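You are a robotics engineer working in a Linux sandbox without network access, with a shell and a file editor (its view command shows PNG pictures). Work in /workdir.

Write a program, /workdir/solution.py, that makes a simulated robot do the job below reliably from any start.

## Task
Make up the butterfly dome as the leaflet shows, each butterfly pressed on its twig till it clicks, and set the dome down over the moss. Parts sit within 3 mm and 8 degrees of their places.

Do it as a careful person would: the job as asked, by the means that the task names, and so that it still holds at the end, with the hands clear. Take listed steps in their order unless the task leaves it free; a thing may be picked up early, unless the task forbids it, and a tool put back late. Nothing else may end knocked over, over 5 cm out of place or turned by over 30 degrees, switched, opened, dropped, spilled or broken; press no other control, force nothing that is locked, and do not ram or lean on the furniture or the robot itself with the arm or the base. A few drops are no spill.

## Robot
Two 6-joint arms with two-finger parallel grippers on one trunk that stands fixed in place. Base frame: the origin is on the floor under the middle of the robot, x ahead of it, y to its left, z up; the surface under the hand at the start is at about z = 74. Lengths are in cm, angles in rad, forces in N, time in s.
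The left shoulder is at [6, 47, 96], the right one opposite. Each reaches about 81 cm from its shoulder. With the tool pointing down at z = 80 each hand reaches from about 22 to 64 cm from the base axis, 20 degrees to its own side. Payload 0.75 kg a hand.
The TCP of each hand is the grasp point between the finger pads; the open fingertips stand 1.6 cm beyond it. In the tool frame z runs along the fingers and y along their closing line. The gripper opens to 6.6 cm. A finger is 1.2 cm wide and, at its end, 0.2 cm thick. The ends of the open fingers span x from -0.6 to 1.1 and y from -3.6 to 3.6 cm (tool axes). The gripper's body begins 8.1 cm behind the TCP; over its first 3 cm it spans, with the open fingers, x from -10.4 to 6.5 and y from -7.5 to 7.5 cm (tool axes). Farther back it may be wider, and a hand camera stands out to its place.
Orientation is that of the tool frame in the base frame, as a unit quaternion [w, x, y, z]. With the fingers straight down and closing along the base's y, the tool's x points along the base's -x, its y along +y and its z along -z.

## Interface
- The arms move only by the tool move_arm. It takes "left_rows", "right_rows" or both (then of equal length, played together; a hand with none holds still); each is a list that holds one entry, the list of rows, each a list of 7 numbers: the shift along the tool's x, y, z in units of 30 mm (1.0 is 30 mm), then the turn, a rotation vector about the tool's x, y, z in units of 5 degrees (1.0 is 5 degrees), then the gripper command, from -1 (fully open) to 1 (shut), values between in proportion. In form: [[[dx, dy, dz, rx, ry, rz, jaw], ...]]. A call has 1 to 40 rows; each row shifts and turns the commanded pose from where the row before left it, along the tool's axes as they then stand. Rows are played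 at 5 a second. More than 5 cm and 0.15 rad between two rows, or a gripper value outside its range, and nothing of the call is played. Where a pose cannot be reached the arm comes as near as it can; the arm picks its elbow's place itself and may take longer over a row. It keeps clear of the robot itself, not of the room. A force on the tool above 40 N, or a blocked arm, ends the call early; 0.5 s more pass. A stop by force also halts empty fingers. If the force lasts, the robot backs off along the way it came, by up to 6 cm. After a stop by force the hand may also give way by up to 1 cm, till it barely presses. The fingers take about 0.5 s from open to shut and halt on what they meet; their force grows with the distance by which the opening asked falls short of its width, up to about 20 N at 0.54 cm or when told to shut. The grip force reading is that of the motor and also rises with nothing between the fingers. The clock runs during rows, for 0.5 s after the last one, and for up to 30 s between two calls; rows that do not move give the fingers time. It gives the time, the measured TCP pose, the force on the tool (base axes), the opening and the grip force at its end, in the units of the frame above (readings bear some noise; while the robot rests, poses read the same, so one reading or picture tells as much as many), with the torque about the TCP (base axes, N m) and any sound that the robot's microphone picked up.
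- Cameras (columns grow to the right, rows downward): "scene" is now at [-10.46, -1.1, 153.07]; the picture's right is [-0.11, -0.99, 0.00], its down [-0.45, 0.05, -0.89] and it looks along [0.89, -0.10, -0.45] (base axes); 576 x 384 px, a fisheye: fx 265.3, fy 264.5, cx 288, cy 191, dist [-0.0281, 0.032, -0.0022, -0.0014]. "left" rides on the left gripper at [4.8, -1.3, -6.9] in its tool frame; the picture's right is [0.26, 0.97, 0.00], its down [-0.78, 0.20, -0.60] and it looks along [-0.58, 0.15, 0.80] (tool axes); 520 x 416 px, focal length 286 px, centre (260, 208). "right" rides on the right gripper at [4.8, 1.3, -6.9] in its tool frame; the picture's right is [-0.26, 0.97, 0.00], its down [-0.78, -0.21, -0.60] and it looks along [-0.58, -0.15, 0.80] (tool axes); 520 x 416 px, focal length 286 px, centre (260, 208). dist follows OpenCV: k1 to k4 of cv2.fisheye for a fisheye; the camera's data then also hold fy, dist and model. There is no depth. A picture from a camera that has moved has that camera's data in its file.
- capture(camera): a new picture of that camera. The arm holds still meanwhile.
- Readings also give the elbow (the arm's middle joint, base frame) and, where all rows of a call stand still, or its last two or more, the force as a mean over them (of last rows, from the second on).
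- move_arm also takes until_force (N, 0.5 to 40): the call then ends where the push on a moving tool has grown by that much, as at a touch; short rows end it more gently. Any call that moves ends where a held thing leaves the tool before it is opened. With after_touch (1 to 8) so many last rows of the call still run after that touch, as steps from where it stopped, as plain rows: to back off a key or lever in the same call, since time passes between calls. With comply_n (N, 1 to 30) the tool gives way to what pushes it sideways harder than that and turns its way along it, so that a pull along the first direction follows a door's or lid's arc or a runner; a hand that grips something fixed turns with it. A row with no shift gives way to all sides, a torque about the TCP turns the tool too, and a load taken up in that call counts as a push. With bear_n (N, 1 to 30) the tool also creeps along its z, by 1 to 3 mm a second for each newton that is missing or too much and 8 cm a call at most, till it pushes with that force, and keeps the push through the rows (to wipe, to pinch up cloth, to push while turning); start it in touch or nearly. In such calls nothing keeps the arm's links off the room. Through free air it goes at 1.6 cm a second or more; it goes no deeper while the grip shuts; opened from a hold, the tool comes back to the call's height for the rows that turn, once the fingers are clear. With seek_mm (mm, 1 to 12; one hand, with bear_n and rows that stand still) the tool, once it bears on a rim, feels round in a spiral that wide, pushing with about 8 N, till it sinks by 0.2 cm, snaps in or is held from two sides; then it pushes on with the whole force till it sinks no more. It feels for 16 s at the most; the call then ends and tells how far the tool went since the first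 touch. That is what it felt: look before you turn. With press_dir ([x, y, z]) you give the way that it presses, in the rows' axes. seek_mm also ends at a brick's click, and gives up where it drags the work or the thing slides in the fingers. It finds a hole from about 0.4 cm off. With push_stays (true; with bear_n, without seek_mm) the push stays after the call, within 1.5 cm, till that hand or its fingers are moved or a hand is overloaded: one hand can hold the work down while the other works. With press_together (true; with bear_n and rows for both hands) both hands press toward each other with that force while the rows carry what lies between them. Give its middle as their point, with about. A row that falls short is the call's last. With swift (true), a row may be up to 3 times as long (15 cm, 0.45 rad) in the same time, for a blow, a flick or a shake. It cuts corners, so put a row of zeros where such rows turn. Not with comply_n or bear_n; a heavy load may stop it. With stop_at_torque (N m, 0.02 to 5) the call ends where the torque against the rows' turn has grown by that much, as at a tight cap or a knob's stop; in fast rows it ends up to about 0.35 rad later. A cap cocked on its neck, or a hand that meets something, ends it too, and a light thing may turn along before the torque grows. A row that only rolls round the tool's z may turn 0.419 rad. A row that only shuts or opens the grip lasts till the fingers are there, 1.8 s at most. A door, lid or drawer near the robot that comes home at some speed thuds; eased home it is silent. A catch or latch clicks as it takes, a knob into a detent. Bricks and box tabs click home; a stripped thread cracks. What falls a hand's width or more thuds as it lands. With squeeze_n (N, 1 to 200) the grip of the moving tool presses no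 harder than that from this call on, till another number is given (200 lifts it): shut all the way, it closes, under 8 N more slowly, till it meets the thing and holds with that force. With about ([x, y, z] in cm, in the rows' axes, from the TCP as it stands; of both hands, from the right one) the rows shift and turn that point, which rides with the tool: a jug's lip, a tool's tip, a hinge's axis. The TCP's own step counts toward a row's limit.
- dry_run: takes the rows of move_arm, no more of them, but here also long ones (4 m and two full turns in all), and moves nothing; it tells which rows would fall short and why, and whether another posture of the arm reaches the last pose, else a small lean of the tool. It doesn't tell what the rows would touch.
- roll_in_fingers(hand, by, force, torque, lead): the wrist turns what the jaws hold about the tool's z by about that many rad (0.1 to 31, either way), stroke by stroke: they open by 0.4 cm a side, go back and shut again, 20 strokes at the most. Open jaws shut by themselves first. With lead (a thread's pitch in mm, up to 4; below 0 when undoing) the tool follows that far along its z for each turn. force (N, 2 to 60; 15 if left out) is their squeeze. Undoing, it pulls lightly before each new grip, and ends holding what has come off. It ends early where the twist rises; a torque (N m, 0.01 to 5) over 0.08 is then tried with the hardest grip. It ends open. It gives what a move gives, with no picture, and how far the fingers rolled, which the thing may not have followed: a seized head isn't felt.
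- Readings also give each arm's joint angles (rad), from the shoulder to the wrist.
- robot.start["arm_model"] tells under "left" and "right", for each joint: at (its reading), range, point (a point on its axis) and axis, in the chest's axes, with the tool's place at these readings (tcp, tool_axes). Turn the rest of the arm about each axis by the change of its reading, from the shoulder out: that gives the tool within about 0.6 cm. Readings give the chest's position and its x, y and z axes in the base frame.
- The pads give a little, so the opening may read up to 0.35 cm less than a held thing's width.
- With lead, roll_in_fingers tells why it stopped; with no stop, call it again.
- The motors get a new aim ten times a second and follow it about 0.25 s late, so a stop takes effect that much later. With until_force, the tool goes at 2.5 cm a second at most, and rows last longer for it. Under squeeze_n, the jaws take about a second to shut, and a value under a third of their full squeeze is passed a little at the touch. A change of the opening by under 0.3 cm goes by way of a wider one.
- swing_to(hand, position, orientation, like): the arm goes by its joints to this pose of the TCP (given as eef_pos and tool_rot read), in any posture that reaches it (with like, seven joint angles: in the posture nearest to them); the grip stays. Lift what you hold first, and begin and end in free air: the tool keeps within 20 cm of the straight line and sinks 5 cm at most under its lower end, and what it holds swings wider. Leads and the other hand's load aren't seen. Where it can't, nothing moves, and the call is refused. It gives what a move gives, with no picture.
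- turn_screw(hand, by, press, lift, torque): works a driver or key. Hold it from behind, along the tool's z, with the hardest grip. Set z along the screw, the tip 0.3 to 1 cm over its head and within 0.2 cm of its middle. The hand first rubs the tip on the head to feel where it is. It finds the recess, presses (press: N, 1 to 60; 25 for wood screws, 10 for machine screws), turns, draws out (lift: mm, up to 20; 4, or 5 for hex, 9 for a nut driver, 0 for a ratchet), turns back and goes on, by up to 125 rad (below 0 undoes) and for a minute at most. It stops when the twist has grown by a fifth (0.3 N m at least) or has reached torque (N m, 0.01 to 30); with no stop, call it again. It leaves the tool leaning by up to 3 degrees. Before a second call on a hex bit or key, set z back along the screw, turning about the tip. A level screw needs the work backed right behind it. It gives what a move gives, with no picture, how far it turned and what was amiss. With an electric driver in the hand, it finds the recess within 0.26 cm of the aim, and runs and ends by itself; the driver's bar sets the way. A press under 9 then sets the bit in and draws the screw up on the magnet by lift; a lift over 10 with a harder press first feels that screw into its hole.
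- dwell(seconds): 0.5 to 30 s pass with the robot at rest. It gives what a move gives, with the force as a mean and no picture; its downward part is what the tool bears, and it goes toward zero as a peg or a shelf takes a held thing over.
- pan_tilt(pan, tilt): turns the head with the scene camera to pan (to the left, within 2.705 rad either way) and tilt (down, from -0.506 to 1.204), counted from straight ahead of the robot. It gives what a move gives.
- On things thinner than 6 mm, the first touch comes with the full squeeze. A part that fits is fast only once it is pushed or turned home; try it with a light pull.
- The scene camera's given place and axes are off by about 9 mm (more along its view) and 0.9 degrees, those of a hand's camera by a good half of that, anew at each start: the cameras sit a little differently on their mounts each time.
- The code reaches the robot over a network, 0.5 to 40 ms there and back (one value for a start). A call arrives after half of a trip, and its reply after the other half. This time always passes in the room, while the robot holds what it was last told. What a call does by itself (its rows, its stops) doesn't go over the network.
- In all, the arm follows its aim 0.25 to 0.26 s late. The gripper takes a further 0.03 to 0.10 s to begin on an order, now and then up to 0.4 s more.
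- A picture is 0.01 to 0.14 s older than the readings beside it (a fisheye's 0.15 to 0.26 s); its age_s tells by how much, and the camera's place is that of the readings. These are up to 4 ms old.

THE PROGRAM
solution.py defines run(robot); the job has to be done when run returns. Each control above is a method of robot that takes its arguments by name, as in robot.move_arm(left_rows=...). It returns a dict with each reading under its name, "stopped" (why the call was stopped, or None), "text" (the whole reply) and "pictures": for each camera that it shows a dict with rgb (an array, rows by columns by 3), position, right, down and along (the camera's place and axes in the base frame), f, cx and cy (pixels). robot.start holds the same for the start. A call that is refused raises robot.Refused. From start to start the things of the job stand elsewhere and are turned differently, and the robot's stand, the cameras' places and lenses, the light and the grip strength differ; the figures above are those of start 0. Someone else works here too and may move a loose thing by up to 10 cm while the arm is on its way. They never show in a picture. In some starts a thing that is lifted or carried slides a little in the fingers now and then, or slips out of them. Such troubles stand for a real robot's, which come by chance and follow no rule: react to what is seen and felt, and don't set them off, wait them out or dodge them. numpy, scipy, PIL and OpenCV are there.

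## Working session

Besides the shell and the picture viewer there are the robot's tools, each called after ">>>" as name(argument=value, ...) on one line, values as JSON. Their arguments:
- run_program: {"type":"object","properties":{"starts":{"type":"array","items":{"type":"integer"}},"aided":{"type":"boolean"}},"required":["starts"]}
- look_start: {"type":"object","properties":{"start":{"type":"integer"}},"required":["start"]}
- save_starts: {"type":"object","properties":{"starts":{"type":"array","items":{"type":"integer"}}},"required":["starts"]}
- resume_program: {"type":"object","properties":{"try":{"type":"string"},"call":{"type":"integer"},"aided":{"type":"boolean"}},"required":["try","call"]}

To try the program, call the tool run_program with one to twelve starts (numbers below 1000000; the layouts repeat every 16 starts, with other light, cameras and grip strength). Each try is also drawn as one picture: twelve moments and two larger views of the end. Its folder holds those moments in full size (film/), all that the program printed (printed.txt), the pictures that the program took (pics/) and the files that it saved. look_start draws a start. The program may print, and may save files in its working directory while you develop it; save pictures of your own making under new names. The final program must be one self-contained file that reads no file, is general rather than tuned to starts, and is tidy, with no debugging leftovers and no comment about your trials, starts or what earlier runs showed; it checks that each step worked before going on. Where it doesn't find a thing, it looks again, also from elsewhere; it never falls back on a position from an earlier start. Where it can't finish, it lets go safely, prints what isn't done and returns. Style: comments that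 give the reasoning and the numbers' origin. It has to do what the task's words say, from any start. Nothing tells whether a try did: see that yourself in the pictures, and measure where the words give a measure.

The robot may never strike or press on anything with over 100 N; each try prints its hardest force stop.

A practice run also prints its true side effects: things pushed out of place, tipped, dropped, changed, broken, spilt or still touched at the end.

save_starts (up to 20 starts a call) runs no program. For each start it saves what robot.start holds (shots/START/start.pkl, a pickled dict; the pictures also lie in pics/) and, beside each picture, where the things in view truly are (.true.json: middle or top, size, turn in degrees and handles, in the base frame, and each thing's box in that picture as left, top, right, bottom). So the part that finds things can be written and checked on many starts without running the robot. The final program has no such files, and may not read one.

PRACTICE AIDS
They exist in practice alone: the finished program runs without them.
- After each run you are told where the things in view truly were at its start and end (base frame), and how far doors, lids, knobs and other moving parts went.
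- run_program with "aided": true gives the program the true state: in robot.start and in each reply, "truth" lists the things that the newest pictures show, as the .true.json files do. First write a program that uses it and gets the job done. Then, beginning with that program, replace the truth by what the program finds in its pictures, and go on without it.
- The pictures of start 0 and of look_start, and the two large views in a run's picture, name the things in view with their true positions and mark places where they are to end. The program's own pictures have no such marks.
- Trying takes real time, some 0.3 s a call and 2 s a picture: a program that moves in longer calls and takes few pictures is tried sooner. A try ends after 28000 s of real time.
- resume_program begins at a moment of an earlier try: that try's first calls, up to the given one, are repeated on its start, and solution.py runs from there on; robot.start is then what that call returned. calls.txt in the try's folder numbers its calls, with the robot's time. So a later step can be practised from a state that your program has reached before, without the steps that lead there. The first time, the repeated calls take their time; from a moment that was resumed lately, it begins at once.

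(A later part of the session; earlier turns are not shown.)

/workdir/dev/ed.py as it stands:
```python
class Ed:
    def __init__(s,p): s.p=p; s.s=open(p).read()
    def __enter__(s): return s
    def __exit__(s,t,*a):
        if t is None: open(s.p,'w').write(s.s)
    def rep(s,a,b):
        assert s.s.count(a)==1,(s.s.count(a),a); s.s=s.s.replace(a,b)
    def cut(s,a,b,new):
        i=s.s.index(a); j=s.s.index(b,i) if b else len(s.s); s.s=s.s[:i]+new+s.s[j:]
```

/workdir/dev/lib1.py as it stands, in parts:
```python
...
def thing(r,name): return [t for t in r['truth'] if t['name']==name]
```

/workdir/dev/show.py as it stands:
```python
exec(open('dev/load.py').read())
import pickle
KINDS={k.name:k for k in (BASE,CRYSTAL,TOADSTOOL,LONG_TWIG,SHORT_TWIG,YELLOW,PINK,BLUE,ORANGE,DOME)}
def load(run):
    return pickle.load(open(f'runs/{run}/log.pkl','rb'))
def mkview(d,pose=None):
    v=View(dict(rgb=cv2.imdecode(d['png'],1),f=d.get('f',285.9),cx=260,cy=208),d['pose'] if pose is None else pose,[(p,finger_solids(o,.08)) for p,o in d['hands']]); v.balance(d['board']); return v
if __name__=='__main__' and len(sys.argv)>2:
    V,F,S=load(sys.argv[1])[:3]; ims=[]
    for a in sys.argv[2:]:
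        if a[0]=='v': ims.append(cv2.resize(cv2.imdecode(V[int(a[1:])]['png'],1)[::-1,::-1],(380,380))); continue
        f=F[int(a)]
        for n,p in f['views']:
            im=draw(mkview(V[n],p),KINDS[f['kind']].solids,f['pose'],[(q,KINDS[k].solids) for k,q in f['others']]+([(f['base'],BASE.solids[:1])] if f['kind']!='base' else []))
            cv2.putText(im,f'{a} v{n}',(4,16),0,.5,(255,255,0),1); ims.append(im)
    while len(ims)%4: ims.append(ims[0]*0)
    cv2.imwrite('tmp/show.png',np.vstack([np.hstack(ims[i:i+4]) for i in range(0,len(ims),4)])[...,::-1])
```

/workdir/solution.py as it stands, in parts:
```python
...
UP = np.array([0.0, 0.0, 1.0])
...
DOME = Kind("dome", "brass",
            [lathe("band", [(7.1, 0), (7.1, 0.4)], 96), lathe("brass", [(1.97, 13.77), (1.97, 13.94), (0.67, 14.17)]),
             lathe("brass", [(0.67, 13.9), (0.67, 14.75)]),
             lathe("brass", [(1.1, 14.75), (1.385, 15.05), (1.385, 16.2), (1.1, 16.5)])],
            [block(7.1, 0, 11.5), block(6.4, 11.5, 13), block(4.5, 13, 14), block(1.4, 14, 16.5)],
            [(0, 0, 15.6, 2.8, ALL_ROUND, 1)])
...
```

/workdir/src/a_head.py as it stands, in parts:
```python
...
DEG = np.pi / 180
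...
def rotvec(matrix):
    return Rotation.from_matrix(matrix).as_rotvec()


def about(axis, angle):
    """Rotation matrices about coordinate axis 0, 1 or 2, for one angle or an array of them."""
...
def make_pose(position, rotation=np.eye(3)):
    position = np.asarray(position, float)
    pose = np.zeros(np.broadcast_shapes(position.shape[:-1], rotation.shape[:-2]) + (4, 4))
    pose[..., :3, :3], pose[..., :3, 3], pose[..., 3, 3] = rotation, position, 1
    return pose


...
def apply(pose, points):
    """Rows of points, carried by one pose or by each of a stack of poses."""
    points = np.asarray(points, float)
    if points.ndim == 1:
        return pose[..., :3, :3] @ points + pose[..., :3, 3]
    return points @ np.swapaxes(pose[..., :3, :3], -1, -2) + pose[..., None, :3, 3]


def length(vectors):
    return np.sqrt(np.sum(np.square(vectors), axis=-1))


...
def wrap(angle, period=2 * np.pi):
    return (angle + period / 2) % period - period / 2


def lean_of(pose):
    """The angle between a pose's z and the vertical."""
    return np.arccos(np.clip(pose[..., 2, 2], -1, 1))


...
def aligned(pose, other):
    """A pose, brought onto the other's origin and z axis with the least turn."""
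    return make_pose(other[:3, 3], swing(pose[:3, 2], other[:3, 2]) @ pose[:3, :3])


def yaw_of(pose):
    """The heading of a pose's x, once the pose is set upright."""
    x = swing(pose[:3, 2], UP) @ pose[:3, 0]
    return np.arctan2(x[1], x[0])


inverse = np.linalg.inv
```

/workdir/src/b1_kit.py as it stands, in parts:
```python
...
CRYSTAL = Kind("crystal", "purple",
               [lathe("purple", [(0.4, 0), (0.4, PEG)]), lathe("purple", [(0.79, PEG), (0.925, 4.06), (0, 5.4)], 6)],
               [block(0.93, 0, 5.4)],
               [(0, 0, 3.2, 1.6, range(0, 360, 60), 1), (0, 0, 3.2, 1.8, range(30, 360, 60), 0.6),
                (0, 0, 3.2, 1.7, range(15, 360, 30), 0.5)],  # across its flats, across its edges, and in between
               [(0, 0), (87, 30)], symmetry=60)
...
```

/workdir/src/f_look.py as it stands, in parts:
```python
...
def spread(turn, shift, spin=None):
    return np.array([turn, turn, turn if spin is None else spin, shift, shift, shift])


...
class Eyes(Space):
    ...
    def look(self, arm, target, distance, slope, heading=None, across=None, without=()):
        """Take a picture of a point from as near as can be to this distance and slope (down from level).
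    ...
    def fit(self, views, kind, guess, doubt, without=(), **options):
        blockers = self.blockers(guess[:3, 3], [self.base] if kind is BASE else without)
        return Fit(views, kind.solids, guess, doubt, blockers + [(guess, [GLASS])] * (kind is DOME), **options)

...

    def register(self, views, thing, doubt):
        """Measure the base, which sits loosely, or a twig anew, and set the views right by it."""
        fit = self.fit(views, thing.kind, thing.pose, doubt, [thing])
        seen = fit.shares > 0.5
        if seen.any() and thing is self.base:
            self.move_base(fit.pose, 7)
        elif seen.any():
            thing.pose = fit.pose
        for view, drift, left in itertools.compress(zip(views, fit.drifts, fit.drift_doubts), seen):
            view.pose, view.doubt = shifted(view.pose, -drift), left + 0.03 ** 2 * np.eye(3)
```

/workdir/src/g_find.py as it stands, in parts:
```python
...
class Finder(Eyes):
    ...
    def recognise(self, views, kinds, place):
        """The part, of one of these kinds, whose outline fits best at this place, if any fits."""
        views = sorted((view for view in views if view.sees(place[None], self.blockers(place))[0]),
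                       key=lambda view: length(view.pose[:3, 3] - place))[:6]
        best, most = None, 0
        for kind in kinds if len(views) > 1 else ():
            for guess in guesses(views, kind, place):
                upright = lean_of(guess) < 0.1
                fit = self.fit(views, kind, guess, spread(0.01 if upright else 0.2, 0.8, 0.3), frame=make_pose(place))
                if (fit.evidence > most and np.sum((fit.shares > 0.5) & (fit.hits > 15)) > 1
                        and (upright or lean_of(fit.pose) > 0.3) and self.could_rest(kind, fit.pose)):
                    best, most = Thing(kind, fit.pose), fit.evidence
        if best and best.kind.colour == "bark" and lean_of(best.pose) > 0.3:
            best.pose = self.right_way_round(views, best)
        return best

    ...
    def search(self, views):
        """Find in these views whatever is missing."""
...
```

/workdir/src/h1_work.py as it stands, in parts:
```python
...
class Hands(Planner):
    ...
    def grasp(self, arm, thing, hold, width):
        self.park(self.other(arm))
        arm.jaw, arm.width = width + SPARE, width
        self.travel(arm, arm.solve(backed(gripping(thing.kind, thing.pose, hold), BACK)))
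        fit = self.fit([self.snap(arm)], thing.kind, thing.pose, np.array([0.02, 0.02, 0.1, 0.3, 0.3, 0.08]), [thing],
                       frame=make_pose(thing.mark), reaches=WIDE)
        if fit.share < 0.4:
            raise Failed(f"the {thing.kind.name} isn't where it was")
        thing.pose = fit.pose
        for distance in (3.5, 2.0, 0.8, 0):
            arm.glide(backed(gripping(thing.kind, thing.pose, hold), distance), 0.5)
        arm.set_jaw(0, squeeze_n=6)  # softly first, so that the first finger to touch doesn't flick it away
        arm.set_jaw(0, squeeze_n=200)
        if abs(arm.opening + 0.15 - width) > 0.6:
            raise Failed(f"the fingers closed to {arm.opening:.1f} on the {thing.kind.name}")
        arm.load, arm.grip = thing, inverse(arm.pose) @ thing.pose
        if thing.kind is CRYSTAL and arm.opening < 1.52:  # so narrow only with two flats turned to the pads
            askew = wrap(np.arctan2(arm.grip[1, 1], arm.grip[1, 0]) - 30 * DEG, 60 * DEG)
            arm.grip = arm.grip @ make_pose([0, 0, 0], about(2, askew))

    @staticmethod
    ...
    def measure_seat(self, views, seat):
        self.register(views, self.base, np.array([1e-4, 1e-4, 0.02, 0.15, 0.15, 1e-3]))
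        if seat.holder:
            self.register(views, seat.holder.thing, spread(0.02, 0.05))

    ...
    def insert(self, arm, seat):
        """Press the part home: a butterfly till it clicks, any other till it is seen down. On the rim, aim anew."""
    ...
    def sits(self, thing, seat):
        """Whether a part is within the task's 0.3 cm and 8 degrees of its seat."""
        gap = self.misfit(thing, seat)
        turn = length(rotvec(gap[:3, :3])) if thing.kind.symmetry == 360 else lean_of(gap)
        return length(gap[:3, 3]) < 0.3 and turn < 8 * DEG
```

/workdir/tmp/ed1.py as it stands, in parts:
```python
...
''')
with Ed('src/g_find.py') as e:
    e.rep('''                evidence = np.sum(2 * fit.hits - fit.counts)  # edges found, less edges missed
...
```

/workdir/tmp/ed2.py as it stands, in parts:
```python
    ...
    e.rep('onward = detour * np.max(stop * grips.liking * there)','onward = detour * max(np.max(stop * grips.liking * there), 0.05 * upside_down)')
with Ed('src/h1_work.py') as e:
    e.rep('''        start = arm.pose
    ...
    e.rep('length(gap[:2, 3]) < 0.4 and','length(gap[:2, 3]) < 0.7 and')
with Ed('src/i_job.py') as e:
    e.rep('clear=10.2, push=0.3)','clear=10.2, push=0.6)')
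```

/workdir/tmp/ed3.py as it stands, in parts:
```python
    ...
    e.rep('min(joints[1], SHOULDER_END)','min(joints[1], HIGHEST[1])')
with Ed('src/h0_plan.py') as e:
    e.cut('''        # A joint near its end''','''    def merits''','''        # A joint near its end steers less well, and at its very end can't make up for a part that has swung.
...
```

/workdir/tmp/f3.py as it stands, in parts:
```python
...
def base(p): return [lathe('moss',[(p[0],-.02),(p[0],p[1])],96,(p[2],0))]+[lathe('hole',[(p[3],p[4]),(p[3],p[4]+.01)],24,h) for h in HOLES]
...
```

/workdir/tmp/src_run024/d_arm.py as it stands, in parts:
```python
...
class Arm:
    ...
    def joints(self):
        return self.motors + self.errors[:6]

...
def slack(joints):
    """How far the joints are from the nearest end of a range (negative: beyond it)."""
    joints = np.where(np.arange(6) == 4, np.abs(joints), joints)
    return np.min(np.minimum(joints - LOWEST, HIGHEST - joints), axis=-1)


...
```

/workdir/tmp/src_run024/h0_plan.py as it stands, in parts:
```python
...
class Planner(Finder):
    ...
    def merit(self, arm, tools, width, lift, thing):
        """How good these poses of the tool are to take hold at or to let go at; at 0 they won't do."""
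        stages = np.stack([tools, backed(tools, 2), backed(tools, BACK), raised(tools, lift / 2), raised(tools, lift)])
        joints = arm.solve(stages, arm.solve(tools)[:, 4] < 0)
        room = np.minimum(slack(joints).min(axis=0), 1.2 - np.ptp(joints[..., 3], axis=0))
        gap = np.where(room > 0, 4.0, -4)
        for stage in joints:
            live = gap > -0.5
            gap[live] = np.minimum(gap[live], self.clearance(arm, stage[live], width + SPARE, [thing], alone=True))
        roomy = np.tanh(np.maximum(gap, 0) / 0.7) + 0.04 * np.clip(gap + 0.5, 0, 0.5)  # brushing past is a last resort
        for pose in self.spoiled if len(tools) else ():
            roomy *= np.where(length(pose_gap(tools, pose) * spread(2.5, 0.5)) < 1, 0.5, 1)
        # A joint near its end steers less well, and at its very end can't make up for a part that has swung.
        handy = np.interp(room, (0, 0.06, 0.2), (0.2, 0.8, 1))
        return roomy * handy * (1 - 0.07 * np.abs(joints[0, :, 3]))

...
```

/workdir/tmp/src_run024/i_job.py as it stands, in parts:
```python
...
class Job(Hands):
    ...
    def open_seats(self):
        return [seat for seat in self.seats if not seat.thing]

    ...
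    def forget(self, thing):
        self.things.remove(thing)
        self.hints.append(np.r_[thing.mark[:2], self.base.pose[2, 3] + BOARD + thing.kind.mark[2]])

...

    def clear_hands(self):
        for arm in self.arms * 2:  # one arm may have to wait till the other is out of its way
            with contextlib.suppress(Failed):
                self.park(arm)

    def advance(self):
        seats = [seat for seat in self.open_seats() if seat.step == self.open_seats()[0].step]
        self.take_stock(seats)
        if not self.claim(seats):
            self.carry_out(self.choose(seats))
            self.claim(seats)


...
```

```bash
cd /workdir && export OMP_NUM_THREADS=1 && python3 - <<'EOF'
import sys; sys.path.insert(0,'dev')
from ed import Ed
with Ed('src/h0_plan.py') as e:
    e.rep("""        room = np.minimum(slack(joints).min(axis=0), 1.2 - np.ptp(joints[..., 3], axis=0))
""","""        room = np.minimum(slack(joints).min(axis=0), 1.2 - np.ptp(joints[..., 3], axis=0))
        room += 0.06 * (arm.load is thing)  # a part is never held just as planned; that is what the reserve is for
""")
with Ed('src/h1_work.py') as e:
    e.rep("""        if thing.kind is CRYSTAL and arm.opening < 1.52:  # so narrow only with two flats turned to the pads
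            askew = wrap(np.arctan2(arm.grip[1, 1], arm.grip[1, 0]) - 30 * DEG, 60 * DEG)
            arm.grip = arm.grip @ make_pose([0, 0, 0], about(2, askew))
""","")
    e.rep("""        thing.pose = fit.pose
        if thing.kind.symmetry < 360:  # its outline hardly tells how it is turned about its axis
            thing.pose = aligned(arm.pose @ arm.grip, fit.pose)
        arm.grip = inverse(arm.pose) @ thing.pose
""","""        grip = inverse(arm.pose) @ fit.pose
        if not thing.kind.symmetry:  # a round part's outline doesn't tell how it is turned about its axis
            grip = aligned(arm.grip, grip)
        elif thing.kind is CRYSTAL and arm.opening < 1.52:  # so narrow only with two flats turned to the pads
            grip = grip @ make_pose([0, 0, 0], about(2, wrap(np.arctan2(grip[1, 1], grip[1, 0]) - 30 * DEG, 60 * DEG)))
        arm.grip, thing.pose = grip, arm.pose @ grip
""")
    e.rep("""        turn = length(rotvec(gap[:3, :3])) if thing.kind.symmetry == 360 else lean_of(gap)
        return length(gap[:3, 3]) < 0.3 and turn < 8 * DEG
""","""        spin = wrap(yaw_of(gap), thing.kind.symmetry * DEG) if thing.kind.symmetry else 0
        return length(gap[:3, 3]) < 0.3 and np.hypot(lean_of(gap), spin) < 8 * DEG
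""")
EOF
cat dev/rehunt.py; cat tmp/h1.txt tmp/h2.txt | cut -c1-200 | head -70
```

```text
# replay the later searches of aided runs: what is found against the truth
import sys; args=sys.argv[1:]; sys.argv=sys.argv[:1]; RUNS=args
exec(open('dev/show.py').read()); from fake import *
import re
def hunts(run):
    V,F=load(run)[:2]; L=open(f'runs/{run}/trace.txt').read().split('\n'); fi=None; lost=[]; done=set()
    for j,l in enumerate(L):
        m=re.match(r'\d+\s+fit (\d+) ',l)
        if m: fi=int(m[1])
        m=re.match(r'(\d+) SEARCH \[([^\]]*)\]',l)
        if m and fi is not None:
            idx=[int(x) for x in m[2].split(',') if x.strip()]
            if not(L[j+1].split()[1:2]==['found'] or len(idx) in(5,6)): continue
            f=F[fi]; b=Job(FakeRobot(0)); b.base=Thing(BASE,f['base']); b.things=[Thing(KINDS[n],p) for n,p in f['others']]
            if f['kind']!='dome': continue
            b.things.append(Thing(DOME,f['pose'])); T=[t for i in idx for t in V[i]['truth']]
            tb=[t['centre'] for v in V[:idx[-1]] for t in v['truth'] if 'mossy' in t['name']][-1]; shift=b.base.pose[:3,3]-tb-[0,0,1.1]
            T=list({(t['name'],*np.round(t['centre'])):t for t in T if any(k.name in t['name'] for k in b.missing()) and 'board' not in t['name'] and 'leaf' not in t['name'] and all(length(centre(x)-shift-t['centre'])>1.2 for x in b.things)}.values())
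            key=str([(t['name'],t['centre']) for t in T])
            if key in done and len(idx)<=3 and j%3: continue
            done.add(key); yield m[1],b,[mkview(V[i]) for i in idx],T,shift
def centre(t): return apply(t.pose,(t.kind.corners.min(0)+t.kind.corners.max(0))/2)
if __name__=='__main__':
  for run in RUNS:
    for t0,b,views,T,shift in hunts(run):
        had=list(b.things); b.search(views); out=[]
        for th in b.things[len(had):]:
            t=min(T,key=lambda t:length(centre(th)-shift-t['centre']),default=None)
            if not t: out.append('FALSE '+th.kind.name); continue
            T.remove(t); out.append('%s%s %.0fmm %.0f/%d yaw %.0f/%.0f z%.1f'%(th.kind.name[:5],'' if th.kind.name in t['name'] else ' WRONG',10*length(centre(th)-shift-t['centre']),np.degrees(lean_of(th.pose)),t['tilt'],np.degrees(np.arctan2(-th.pose[1,1],-th.pose[0,1])),t['yaw'],t['centre'][2]))
        print(run[-2:],t0,len(views),' | '.join(out),*['MISSED %s %s %d'%(t['name'][:5],np.array(t['centre'])+shift-b.base.pose[:3,3],t['tilt']) for t in T],flush=True)
48 264 3 short 5mm 87/91 yaw 166/-12 z75.7
48 459 3 long  9mm 82/80 yaw -43/-46 z76.4
48 546 3 long  7mm 78/78 yaw 77/73 z76.5
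48 595 3 long  43mm 99/90 yaw -101/-50 z75.7
48 726 6 long  164mm 91/83 yaw -91/-132 z76.1
48 817 3 long  5mm 96/90 yaw 87/-93 z75.7 MISSED long  [ 7.2 13.7 -1.7] 90
48 1088 6 pink  2mm 35/51 yaw -72/-80 z76.2
48 1162 3 pink  6mm 39/40 yaw -54/-55 z76.2
48 1186 3 pink  5mm 39/40 yaw -55/-55 z76.2
48 1210 3 pink  5mm 39/40 yaw -55/-55 z76.2
48 1234 3 pink  6mm 38/40 yaw -55/-55 z76.2
48 1258 3 pink  6mm 39/40 yaw -54/-55 z76.2
48 1282 3 pink  5mm 39/40 yaw -55/-55 z76.2
48 1306 3 pink  6mm 39/40 yaw -56/-55 z76.2
48 1330 3 pink  5mm 39/40 yaw -54/-55 z76.2
49 256 3 short 4mm 87/91 yaw -166/-161 z75.7
49 432 3 long  3mm 94/98 yaw 68/-117 z76.2
49 509 3 long  1mm 90/90 yaw 69/-111 z75.7
49 642 6  MISSED long  [-23.7  26.7 -76.8] 90
49 934 3 long  6mm 102/98 yaw -114/-117 z76.2 MISSED long  [-23.7  26.7 -76.8] 90
49 959 6 long  3mm 98/98 yaw 66/-117 z76.2 MISSED long  [-23.7  26.7 -76.8] 90
49 1311 3 long  5mm 90/90 yaw 111/111 z75.7 MISSED long  [-23.7  26.7 -76.8] 90
49 1340 6  MISSED long  [-23.7  26.7 -76.8] 90 MISSED long  [ 1.2 11.  -1.7] 90
49 1522 24 long  2mm 90/90 yaw -69/111 z75.7 | long  847mm 90/90 yaw 90/-47 z0.6
49 1611 3 long  2mm 90/90 yaw 119/120 z75.7 MISSED long  [-23.7  26.7 -76.8] 90
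49 1712 3 long  5mm 89/90 yaw 117/117 z75.7 MISSED long  [-23.7  26.7 -76.8] 90
49 1818 3 long  4mm 90/90 yaw 75/-105 z75.7 MISSED long  [-23.7  26.7 -76.8] 90
49 1915 3 long  2mm 90/90 yaw 93/94 z75.7 MISSED long  [-23.7  26.7 -76.8] 90
50 264 3 short 3mm 91/91 yaw -27/-26 z74.6
50 393 6  MISSED short [-4.3 15.4 -0.3] 91
50 421 9 short 2mm 91/91 yaw 11/-170 z77.1
50 558 6 short 4mm 95/91 yaw 10/-175 z75.7
50 795 3 long  2mm 90/90 yaw 74/74 z75.7
50 882 3 long  2mm 90/97 yaw 144/-36 z76.2
50 980 3 long  17mm 91/90 yaw 87/-88 z75.7 MISSED long  [-9.2 10.2 -1.7] 90
50 1045 3 long  88mm 83/90 yaw -91/144 z75.7
50 1274 6 pink  6mm 170/177 yaw 47/28 z75.9
50 1426 3 pink  3mm 60/177 yaw -138/60 z75.9
50 1476 3 pink  8mm 0/177 yaw -122/59 z75.9
50 1678 3 pink  4mm 0/0 yaw 73/74 z76.0
51 297 6  MISSED short [ 3.2 13.5 -0.7] 65
51 384 15 short 2mm 64/65 yaw 16/-165 z76.7
51 732 6 pink  9mm 176/177 yaw -35/-36 z75.9
51 761 3 pink  2mm 177/177 yaw -35/-36 z75.9
51 786 3 pink  2mm 177/177 yaw -35/-36 z75.9
51 812 3 pink  2mm 178/177 yaw -35/-36 z75.9
51 838 3 pink  2mm 177/177 yaw -35/-36 z75.9
51 864 3 pink  3mm 177/177 yaw -35/-36 z75.9
51 888 3 pink  2mm 178/177 yaw -35/-36 z75.9
51 914 3 pink  3mm 176/177 yaw -35/-36 z75.9
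51 940 3 pink  3mm 177/177 yaw -35/-36 z75.9
52 289 6  MISSED short [-13.6  11.6  -1.7] 91
52 320 9 short 3mm 90/91 yaw 176/-171 z75.7
52 589 3 pink  21mm 52/51 yaw -52/-58 z76.2
54 500 3 pink  1mm 56/57 yaw -57/-57 z76.1
22 1105 3 orang 2mm 56/57 yaw -58/-57 z76.1
56 474 6 pink  4mm 0/0 yaw -89/-89 z77.0
56 607 6 pink  6mm 0/10 yaw -88/-84 z76.1
56 726 3 pink  2mm 0/9 yaw -96/-97 z78.5
56 816 3 pink  1mm 57/57 yaw -83/-81 z76.1
57 299 6 short 3mm 91/91 yaw 9/-175 z77.1
57 414 3 short 10mm 89/91 yaw 180/3 z74.6
57 550 6 short 226mm 80/63 yaw -7/-152 z76.7
57 724 3 short 5mm 91/91 yaw -176/3 z74.6 | short 232mm 74/64 yaw -4/-152 z76.7
57 750 6 short 6mm 90/91 yaw -176/3 z74.6 MISSED short [-3.3 13.6 -0.7] 64
57 784 9 short 2mm 91/91 yaw -175/3 z74.6 | short 132mm 0/64 yaw -84/-152 z76.7
57 894 3 short 15mm 85/64 yaw -19/-152 z76.7
57 976 3  MISSED short [-11.6   6.5  -0.8] 115
57 1176 3 pink  20mm 0/4 yaw -91/-90 z76.0
57 1284 3 pink  18mm 54/57 yaw -72/-74 z76.1
```

```bash
cd /workdir && for r in 66 67; do awk '/PLAN dome/{n++} n==1' runs/024_start$r/trace.txt | grep -v snap | tail -n +9 | head -18 | cut -c1-220; echo; done; for r in runs/024_*; do echo $r $(awk '/PLAN dome/{n++} n>=1&&/jaw 0 ->/{printf "%s/%s ", $5,$6}' $r/trace.txt); done; grep -l "left the tool" runs/02[0-4]_*/trace.txt | tr '\n' ' '
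```

```text
1183     glide r to [ 57.49 -22.13  90.94] miss(r,t,z mm) [-0.7  0.3 -0.3] F [-7.4, -4.1, 0.8] w 3.84 call 626
1185     jaw 0 -> 2.81 4.1 call 627
1186     jaw 0 -> 2.72 24.2 call 628
1186 LIFT call 628
1188     glide r to [ 57.5  -22.1   75.94] miss(r,t,z mm) [-4.6 -0.3 -5.3] F [-1.5, 0.0, -5.7] w 2.72 call 629
1189     glide r to [ 57.5  -22.1   76.84] miss(r,t,z mm) [-4.  -0.7 -7.4] F [5.1, 2.1, -8.4] w 2.72 call 630
1192     glide r to [ 57.5  -22.1   78.34] miss(r,t,z mm) [-2.7  2.2 -5. ] F [4.6, 1.9, -8.4] w 2.72 call 631
1192   fit 267 dome [0.95] [233] [ 57.33 -21.97  77.87] lean 0.2 yaw -8 moved [0.16 0.06 0.01] 
1192 BRING call 632
1195   TEXT ['heard: thud', 'stopped in row 12 (right hand): the held thing left the tool; the commanded pose is now the measured one']
1195 FAILED the right arm was stopped: stopped in row 12 (right hand): the held thing left the tool; the commanded pose is now the measured one
1195 RELEASE call 633
1198     jaw 3.8 -> 3.8 0.1 call 635
1199     glide r to [ 55.81 -18.58 107.62] miss(r,t,z mm) [-2.7  0.8 12.9] F [11.5, 5.7, 1.7] w 3.8 call 636
1200     glide r to [ 54.93 -19.04 108.82] miss(r,t,z mm) [-2.   0.6  7. ] F [10.0, 5.3, 1.9] w 3.8 call 637
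1202     glide r to [ 52.86 -20.13 111.63] miss(r,t,z mm) [-2.4  1.9  2. ] F [5.6, 4.0, -1.6] w 3.8 call 638
1202 FORGET dome
1207   travel right [ 33.68 -35.36 111.64] tilt -3 head 23 miss [-0.3  -0.05  0.4 ] q [ 0.4  -0.15  1.55  0.    1.8   0.  ] call 640

1164     glide r to [ 57.   -26.32  90.77] miss(r,t,z mm) [-0.4 -0.2 -1.2] F [-10.1, -3.1, 1.0] w 3.78 call 644
1166     jaw 0 -> 2.77 6.5 call 645
1168     jaw 0 -> 2.73 31.2 call 646
1168 LIFT call 646
1169     glide r to [ 57.03 -26.31  75.77] miss(r,t,z mm) [-1.9  0.1 -5. ] F [-2.1, -1.5, -7.0] w 2.73 call 647
1170     glide r to [ 57.03 -26.31  76.67] miss(r,t,z mm) [-4.   0.2 -7.6] F [1.1, 0.7, -9.9] w 2.73 call 648
1173     glide r to [ 57.03 -26.31  78.17] miss(r,t,z mm) [-2.9  0.4 -4.9] F [1.2, 0.1, -9.2] w 2.73 call 649
1173   fit 253 dome [0.94] [186] [ 56.73 -26.3   77.68] lean 0.9 yaw -7 moved [-0.12  0.05  0.03] 
1173 BRING call 650
1176   TEXT ['stopped in row 10 (right hand): the held thing left the tool; the commanded pose is now the measured one']
1176 FAILED the right arm was stopped: stopped in row 10 (right hand): the held thing left the tool; the commanded pose is now the measured one
1176 RELEASE call 651
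1178     jaw 3.8 -> 3.79 0.1 call 653
1180     glide r to [ 55.88 -24.82 106.27] miss(r,t,z mm) [-1.9 -0.4 14.9] F [11.1, 5.3, 1.4] w 3.79 call 654
1181     glide r to [ 55.05 -25.21 107.53] miss(r,t,z mm) [-1.7 -1.   9.2] F [11.3, 4.2, 2.9] w 3.79 call 655
1183     glide r to [ 53.07 -26.13 110.5 ] miss(r,t,z mm) [-2.3 -0.4  5.5] F [6.2, 3.2, -0.9] w 3.79 call 656
1183 FORGET dome
1187   travel right [ 33.56 -35.47 111.83] tilt -3 head 23 miss [-0.27 -0.4   0.29] q [ 0.4  -0.15  1.55  0.    1.8   0.  ] call 658

runs/024_start65 2.75/5.7 2.73/32.1
runs/024_start66 2.81/4.1 2.72/24.2 2.77/7.3 2.75/23.2
runs/024_start67 2.77/6.5 2.73/31.2 2.74/8.3 2.69/32.5
runs/024_start68 2.77/5.3 2.71/31.4
runs/024_start70 2.73/3.9 2.72/21.9
runs/024_start71 2.77/5.5 2.73/28.8
runs/024_start72 2.74/5.8 2.71/32.2
runs/024_start75 2.74/4.7 2.73/32.4
runs/024_start76 2.76/6.5 2.74/31.1
runs/024_start77 2.78/6.8 2.71/31.4
runs/024_start78 2.74/6.9 2.69/32.3
runs/024_start79 2.78/7.0 2.71/27.5
runs/023_start49/trace.txt runs/023_start63/trace.txt runs/024_start66/trace.txt runs/024_start67/trace.txt 
```

```bash
cd /workdir && for r in 49 63; do grep -B7 "TEXT.*left the tool" runs/023_start$r/trace.txt | cut -c1-200; echo; done; cat dev/slides.py; grep -h "travel" -A0 <(awk '/PLAN dome/{n++} n>=1&&/BRING/{b=1} b' runs/024_start66/trace.txt) | cut -c1-200 | head -12
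```

```text
459     glide l to [43.41 14.87 78.18] miss(r,t,z mm) [-1.   0.6 -2. ] F [8.2, -8.7, -4.3] w 1.08 call 188
459   snap 52 left eye [44.43  7.16 87.95]
459   fit 56 long twig [0.92] [204] [43.41 14.75 78.15] lean 3.2 yaw 19 moved [ 0.02 -0.27  0.13] | truth err [-0.62  0.42  0.14] tilt 0 yaw 0.0
459 BRING call 189
460 DROP long twig [43.56 14.58 79.35]
462     jaw 1.8 -> 1.77 0.0 call 191
464     jaw 0 -> 0.97 33.2 call 192
471   TEXT ['heard: thud', 'stopped in row 31 (left hand): the held thing left the tool; the commanded pose is now the measured one']

621   snap 74 right eye [ 48.6  -33.25  87.83]
621   fit 76 pink butterfly [0.86] [208] [ 49.11 -27.3   76.91] lean 176.4 yaw 52 moved [ 0.11 -0.05  0.19] | truth err [0.19 0.17 0.14] tilt 177 yaw 74.0
623     glide r to [ 48.16 -30.77  78.76] miss(r,t,z mm) [ 1.6 -0.1  0.9] F [-5.4, -1.0, 3.5] w 5.1 call 271
624     glide r to [ 48.4  -29.87  77.58] miss(r,t,z mm) [ 1.9 -0.6  0.1] F [-5.9, -0.5, 3.5] w 5.1 call 272
626     glide r to [ 48.59 -29.15  76.64] miss(r,t,z mm) [0.8 0.3 1.5] F [-4.9, -1.4, 4.5] w 5.1 call 273
627     glide r to [ 48.72 -28.67  76.02] miss(r,t,z mm) [ 1.9 -1.   2.6] F [-6.4, -2.1, 8.5] w 5.08 call 274
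629     jaw 0 -> 3.56 3.9 call 275
631   TEXT ['stopped in row 4 (right hand): the held thing left the tool; the commanded pose is now the measured one']

import re,sys,numpy as np
for run in sys.argv[1:]:
    last=None; out=[]
    for l in open(f'runs/{run}/trace.txt'):
        m=re.match(r'(\d+)\s+fit (\d+) ([a-z ]+) \[([^\]]*)\].*moved \[([^\]]*)\]',l)
        if m and m[3]!='base':
            key=(m[1],m[3])
            if key!=last:
                d=np.array(m[5].split(),float)
                if np.linalg.norm(d)>.5: out.append(f"{m[1]}s #{m[2]} {m[3][:9]} {d} sh[{' '.join(m[4].split())}]")
            last=key
    print(run,' | '.join(out))
1207   travel right [ 33.68 -35.36 111.64] tilt -3 head 23 miss [-0.3  -0.05  0.4 ] q [ 0.4  -0.15  1.55  0.    1.8   0.  ] call 640
1212   travel right [ 47.01 -23.3  112.91] tilt 5 head 40 miss [-0.04  0.01  0.03] q [ 0.52  0.43  0.72  0.02  1.9  -0.17] call 641
--
1216   travel right [ 51.97 -30.78 111.47] tilt 12 head 80 miss [ 0.05 -0.05 -0.31] q [ 0.26  0.46  0.74  0.2   1.85 -1.07] call 643
--
1223   travel right [ 43.84 -13.85 111.47] tilt 12 head -10 miss [-0.06  0.02  0.02] q [ 0.79  0.53  0.63 -0.18  1.86  0.91] call 645
--
1234   travel right [ 55.4  -23.36  96.02] tilt 35 head 46 miss [-0.03  0.03 -0.3 ] q [ 0.36  0.34  1.57  0.39  0.71 -0.68] call 648
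--
1256   travel right [ 48.98  -1.32 105.54] tilt 36 head 45 miss [ 0.11 -0.14 -0.24] q [ 0.83  0.57  0.87 -0.03  1.08  0.04] call 660
--
1264   travel left [43.01 10.33 94.38] tilt 33 head -68 miss [-0.05  0.05 -0.42] q [-0.67  0.31  1.66 -0.43  0.7   0.78] call 661
```

```bash
cd /workdir && export OMP_NUM_THREADS=1 && python3 - <<'EOF'
import sys; sys.path.insert(0,'dev')
from ed import Ed
with Ed('dev/rehunt.py') as e:
    e.rep("""        had=list(b.things); b.search(views); out=[]
""","""        had=list(b.things); fits=[]; f0=b.fit
        def ff(v,k,*a,**o): r=f0(v,k,*a,**o); fits.append((k,r)) if len(v)>1 else 0; return r
        b.fit=ff; b.search(views); out=[]
        def ev(th):
            r=max((r for k,r in fits if k is th.kind and length(apply(r.pose,k.mark)-th.mark)<1.6),key=lambda r:r.evidence); return ' ev %d %s at %s'%(r.evidence,r.shares.round(1),apply(inverse(b.base.pose),th.mark).round(1))
""")
    e.rep("t['yaw'],t['centre'][2]))","t['yaw'],t['centre'][2])+ev(th))")
EOF
(python3 dev/rehunt.py 023_start{48,50,52,58} > tmp/h1.txt 2>&1 &  python3 dev/rehunt.py 023_start{49,57,62,63} > tmp/h2.txt 2>&1; wait); cat tmp/h1.txt tmp/h2.txt | sed 's/MISSED long  .-23.7.*90//' | cut -c1-190 | awk '!s[$1 $4 substr($6,index($6,"/")) substr($8,index($8,"/"))]++'
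```

```text
48 264 3 short 5mm 87/91 yaw 166/-12 z75.7 ev 60 [0.7 0.8 0.8] at [ 6.6 10.  -2.1]
48 459 3 long  9mm 82/80 yaw -43/-46 z76.4 ev 177 [0.9 0.7 0.9] at [-1.3 11.2 -1.9]
48 546 3 long  7mm 78/78 yaw 77/73 z76.5 ev 169 [0.8 0.8 0.8] at [ 1.3  9.8 -1.6]
48 595 3 long  43mm 99/90 yaw -101/-50 z75.7 ev 35 [0.6 0.6 0.5] at [ 2.6  9.7 -0.7]
48 726 6 long  164mm 91/83 yaw -91/-132 z76.1 ev 26 [0.6 0.7 0.3 0.5] at [-6.5 23.7 -1.8]
48 817 3 long  2mm 92/90 yaw -93/-93 z75.7 ev 144 [0.9 0.8 0.7] at [-4.5 13.7 -1.7] MISSED long  [ 7.2 13.7 -1.7] 90
48 1088 6 pink  3mm 34/51 yaw -73/-80 z76.2 ev 101 [0.8 0.8 0.8 0.6] at [ -4.1 -20.5  -1.1]
48 1162 3 pink  6mm 39/40 yaw -54/-55 z76.2 ev 146 [0.9 0.8 0.9] at [ -1.4 -20.   -1.4]
50 264 3 short 3mm 91/91 yaw -27/-26 z74.6 ev 68 [0.8 0.7 0.8] at [19.9  2.5 -2.9]
50 393 6 short 270mm 92/91 yaw -27/-170 z77.1 ev 89 [0.7 0.8 0.7 0.7 0.7] at [19.6  2.9 -2.2]
50 558 6 short 4mm 95/91 yaw 10/-175 z75.7 ev 43 [0.7 0.5 0.6 0.7] at [-5.6 11.5 -1.3]
50 795 3 long  2mm 90/90 yaw 74/74 z75.7 ev 253 [0.8 1.  0.9] at [-2.3 10.5 -1.7]
50 882 3 long  2mm 90/97 yaw 144/-36 z76.2 ev 198 [0.8 0.7 0.8] at [-5.3  7.9 -1.1]
50 980 3 long  4mm 88/90 yaw 87/-88 z75.7 ev 128 [1.  0.8 0.5] at [-0.3 13.7 -1.3] MISSED long  [-9.2 10.2 -1.7] 90
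50 1045 3 long  1mm 90/90 yaw 142/144 z75.7 ev 211 [0.9 0.9 0.9] at [-9.  10.5 -1.8]
50 1274 6 pink  6mm 170/177 yaw 47/28 z75.9 ev 27 [0.5 0.9] at [ -8.3 -27.6  -1.6]
50 1426 3 pink  3mm 58/177 yaw -137/60 z75.9 ev 28 [0.8 0.5 0.6] at [ -4.6 -18.3  -1.4]
50 1476 3 pink  8mm 0/177 yaw -122/59 z75.9 ev 141 [0.8 0.8 0.8] at [ -4.8 -19.   -1.9]
50 1678 3 pink  5mm 0/0 yaw 73/74 z76.0 ev 131 [0.9 0.8] at [  0.3 -19.4  -1.4]
52 289 6  MISSED short [-13.6  11.6  -1.7] 91
52 320 9 short 3mm 90/91 yaw 176/-171 z75.7 ev 167 [0.8 0.9 0.6 0.8 0.9] at [-13.7  11.9  -1.7]
52 589 3 pink  21mm 52/51 yaw -52/-58 z76.2 ev 46 [0.9 0.9] at [ -3.6 -20.4  -2.5]
58 263 3 short 4mm 79/82 yaw 123/-64 z76.0 ev 56 [0.8 0.7 0.8] at [ 4.4  9.6 -1.8]
58 472 3  MISSED long  [-1.1 21.2 -1.7] 90
58 690 6 pink  2mm 176/177 yaw -76/-75 z75.9 ev 119 [0.8 0.8 0.9] at [ -8.9 -24.5  -2.1]
58 943 6 pink  5mm 175/177 yaw -78/-78 z75.9 ev 121 [0.8 1.  0.9] at [ -7.1 -23.6  -2.4]
58 1041 3 pink  10mm 160/177 yaw 102/-53 z75.9 ev 43 [0.7 0.6 0.6] at [-12.  -11.9  -1.1]
49 256 3 short 4mm 87/91 yaw -166/-161 z75.7 ev 36 [0.6 0.6 0.7] at [14.4 10.  -1.7]
49 432 3 long  3mm 94/98 yaw 68/-117 z76.2 ev 115 [0.9 0.9] at [-1.9 19.4 -1.4]
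49 509 3 long  3mm 90/90 yaw 69/-111 z75.7 ev 245 [1.  1.  0.8] at [-9.8  7.  -1.8]
49 642 6  
49 1311 3 long  4mm 90/90 yaw 111/111 z75.7 ev 238 [0.8 0.9 0.9] at [ 1.8 11.4 -1.8] 
Traceback (most recent call last):
  File "/workdir/dev/rehunt.py", line 34, in <module>
    T.remove(t); out.append('%s%s %.0fmm %.0f/%d yaw %.0f/%.0f z%.1f'%(th.kind.name[:5],'' if th.kind.name in t['name'] else ' WRONG',10*length(centre(th)-shift-t['centre']),np.degrees(lean_
                                                                                                                                                                                              
  File "/workdir/dev/rehunt.py", line 30, in ev
    r=max((r for k,r in fits if k is th.kind and length(apply(r.pose,k.mark)-th.mark)<1.6),key=lambda r:r.evidence); return ' ev %d %s at %s'%(r.evidence,r.shares.round(1),apply(inverse(b.ba
ValueError: max() iterable argument is empty
```

```bash
cd /workdir && export OMP_NUM_THREADS=1 && python3 - <<'EOF'
import sys; sys.path.insert(0,'dev')
from ed import Ed
with Ed('src/g_find.py') as e:
    e.rep("""                if (fit.evidence > most and np.sum((fit.shares > 0.5) & (fit.hits > 15)) > 1
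""","""                # On a true part, two thirds of the outline or more find their edge; on a rack or a shadow, half.
                if (fit.evidence > most and fit.share > 0.6 and np.sum((fit.shares > 0.5) & (fit.hits > 15)) > 1
""")
with Ed('src/f_look.py') as e:
    e.rep("""    def register(self, views, thing, doubt):
        \"\"\"Measure the base, which sits loosely, or a twig anew, and set the views right by it.\"\"\"
""","""    def register(self, views, thing):
        \"\"\"Measure the base or a seated twig anew, for both have some play, and set the views right by it.\"\"\"
        doubt = np.array([1e-4, 1e-4, 0.02, 0.15, 0.15, 1e-3]) if thing is self.base else spread(0.02, 0.05)
""")
with Ed('src/h1_work.py') as e:
    e.rep("self.register(views, self.base, np.array([1e-4, 1e-4, 0.02, 0.15, 0.15, 1e-3]))","self.register(views, self.base)")
    e.rep("self.register(views, seat.holder.thing, spread(0.02, 0.05))","self.register(views, seat.holder.thing)")
with Ed('src/i_job.py') as e:
    e.rep("""    def clear_hands(self):""","""    def inspect(self):
        \"\"\"Look the seated parts over from two sides. One that has plainly left its seat is to be put back.\"\"\"
        with contextlib.suppress(Unreachable):
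            views = [self.look(arm, self.base.mark + 4 * UP, 24, 40 * DEG, 0, without=self.things) for arm in self.arms]
            self.register(views, self.base)
            for seat in (seat for seat in self.seats if seat.thing):
                fit = self.fit(views, seat.kind, seat.thing.pose, spread(0.03, 0.15), [seat.thing])
                if fit.counts.sum() > 40 and fit.shares.max() < 0.3:
                    self.forget(seat.thing)
                    seat.thing, seat.clicked, seat.pressings = None, False, 0

    def clear_hands(self):""")
    e.rep("""    def advance(self):
""","""    def advance(self):
        if self.open_seats()[0].kind is DOME:
            self.inspect()
""")
EOF
cat src/*.py dev/debug.py > solution.py && python3 -c "import solution" && rm -rf tmp/src_run025 && cp -r src tmp/src_run025
```

```text
(no output)
```

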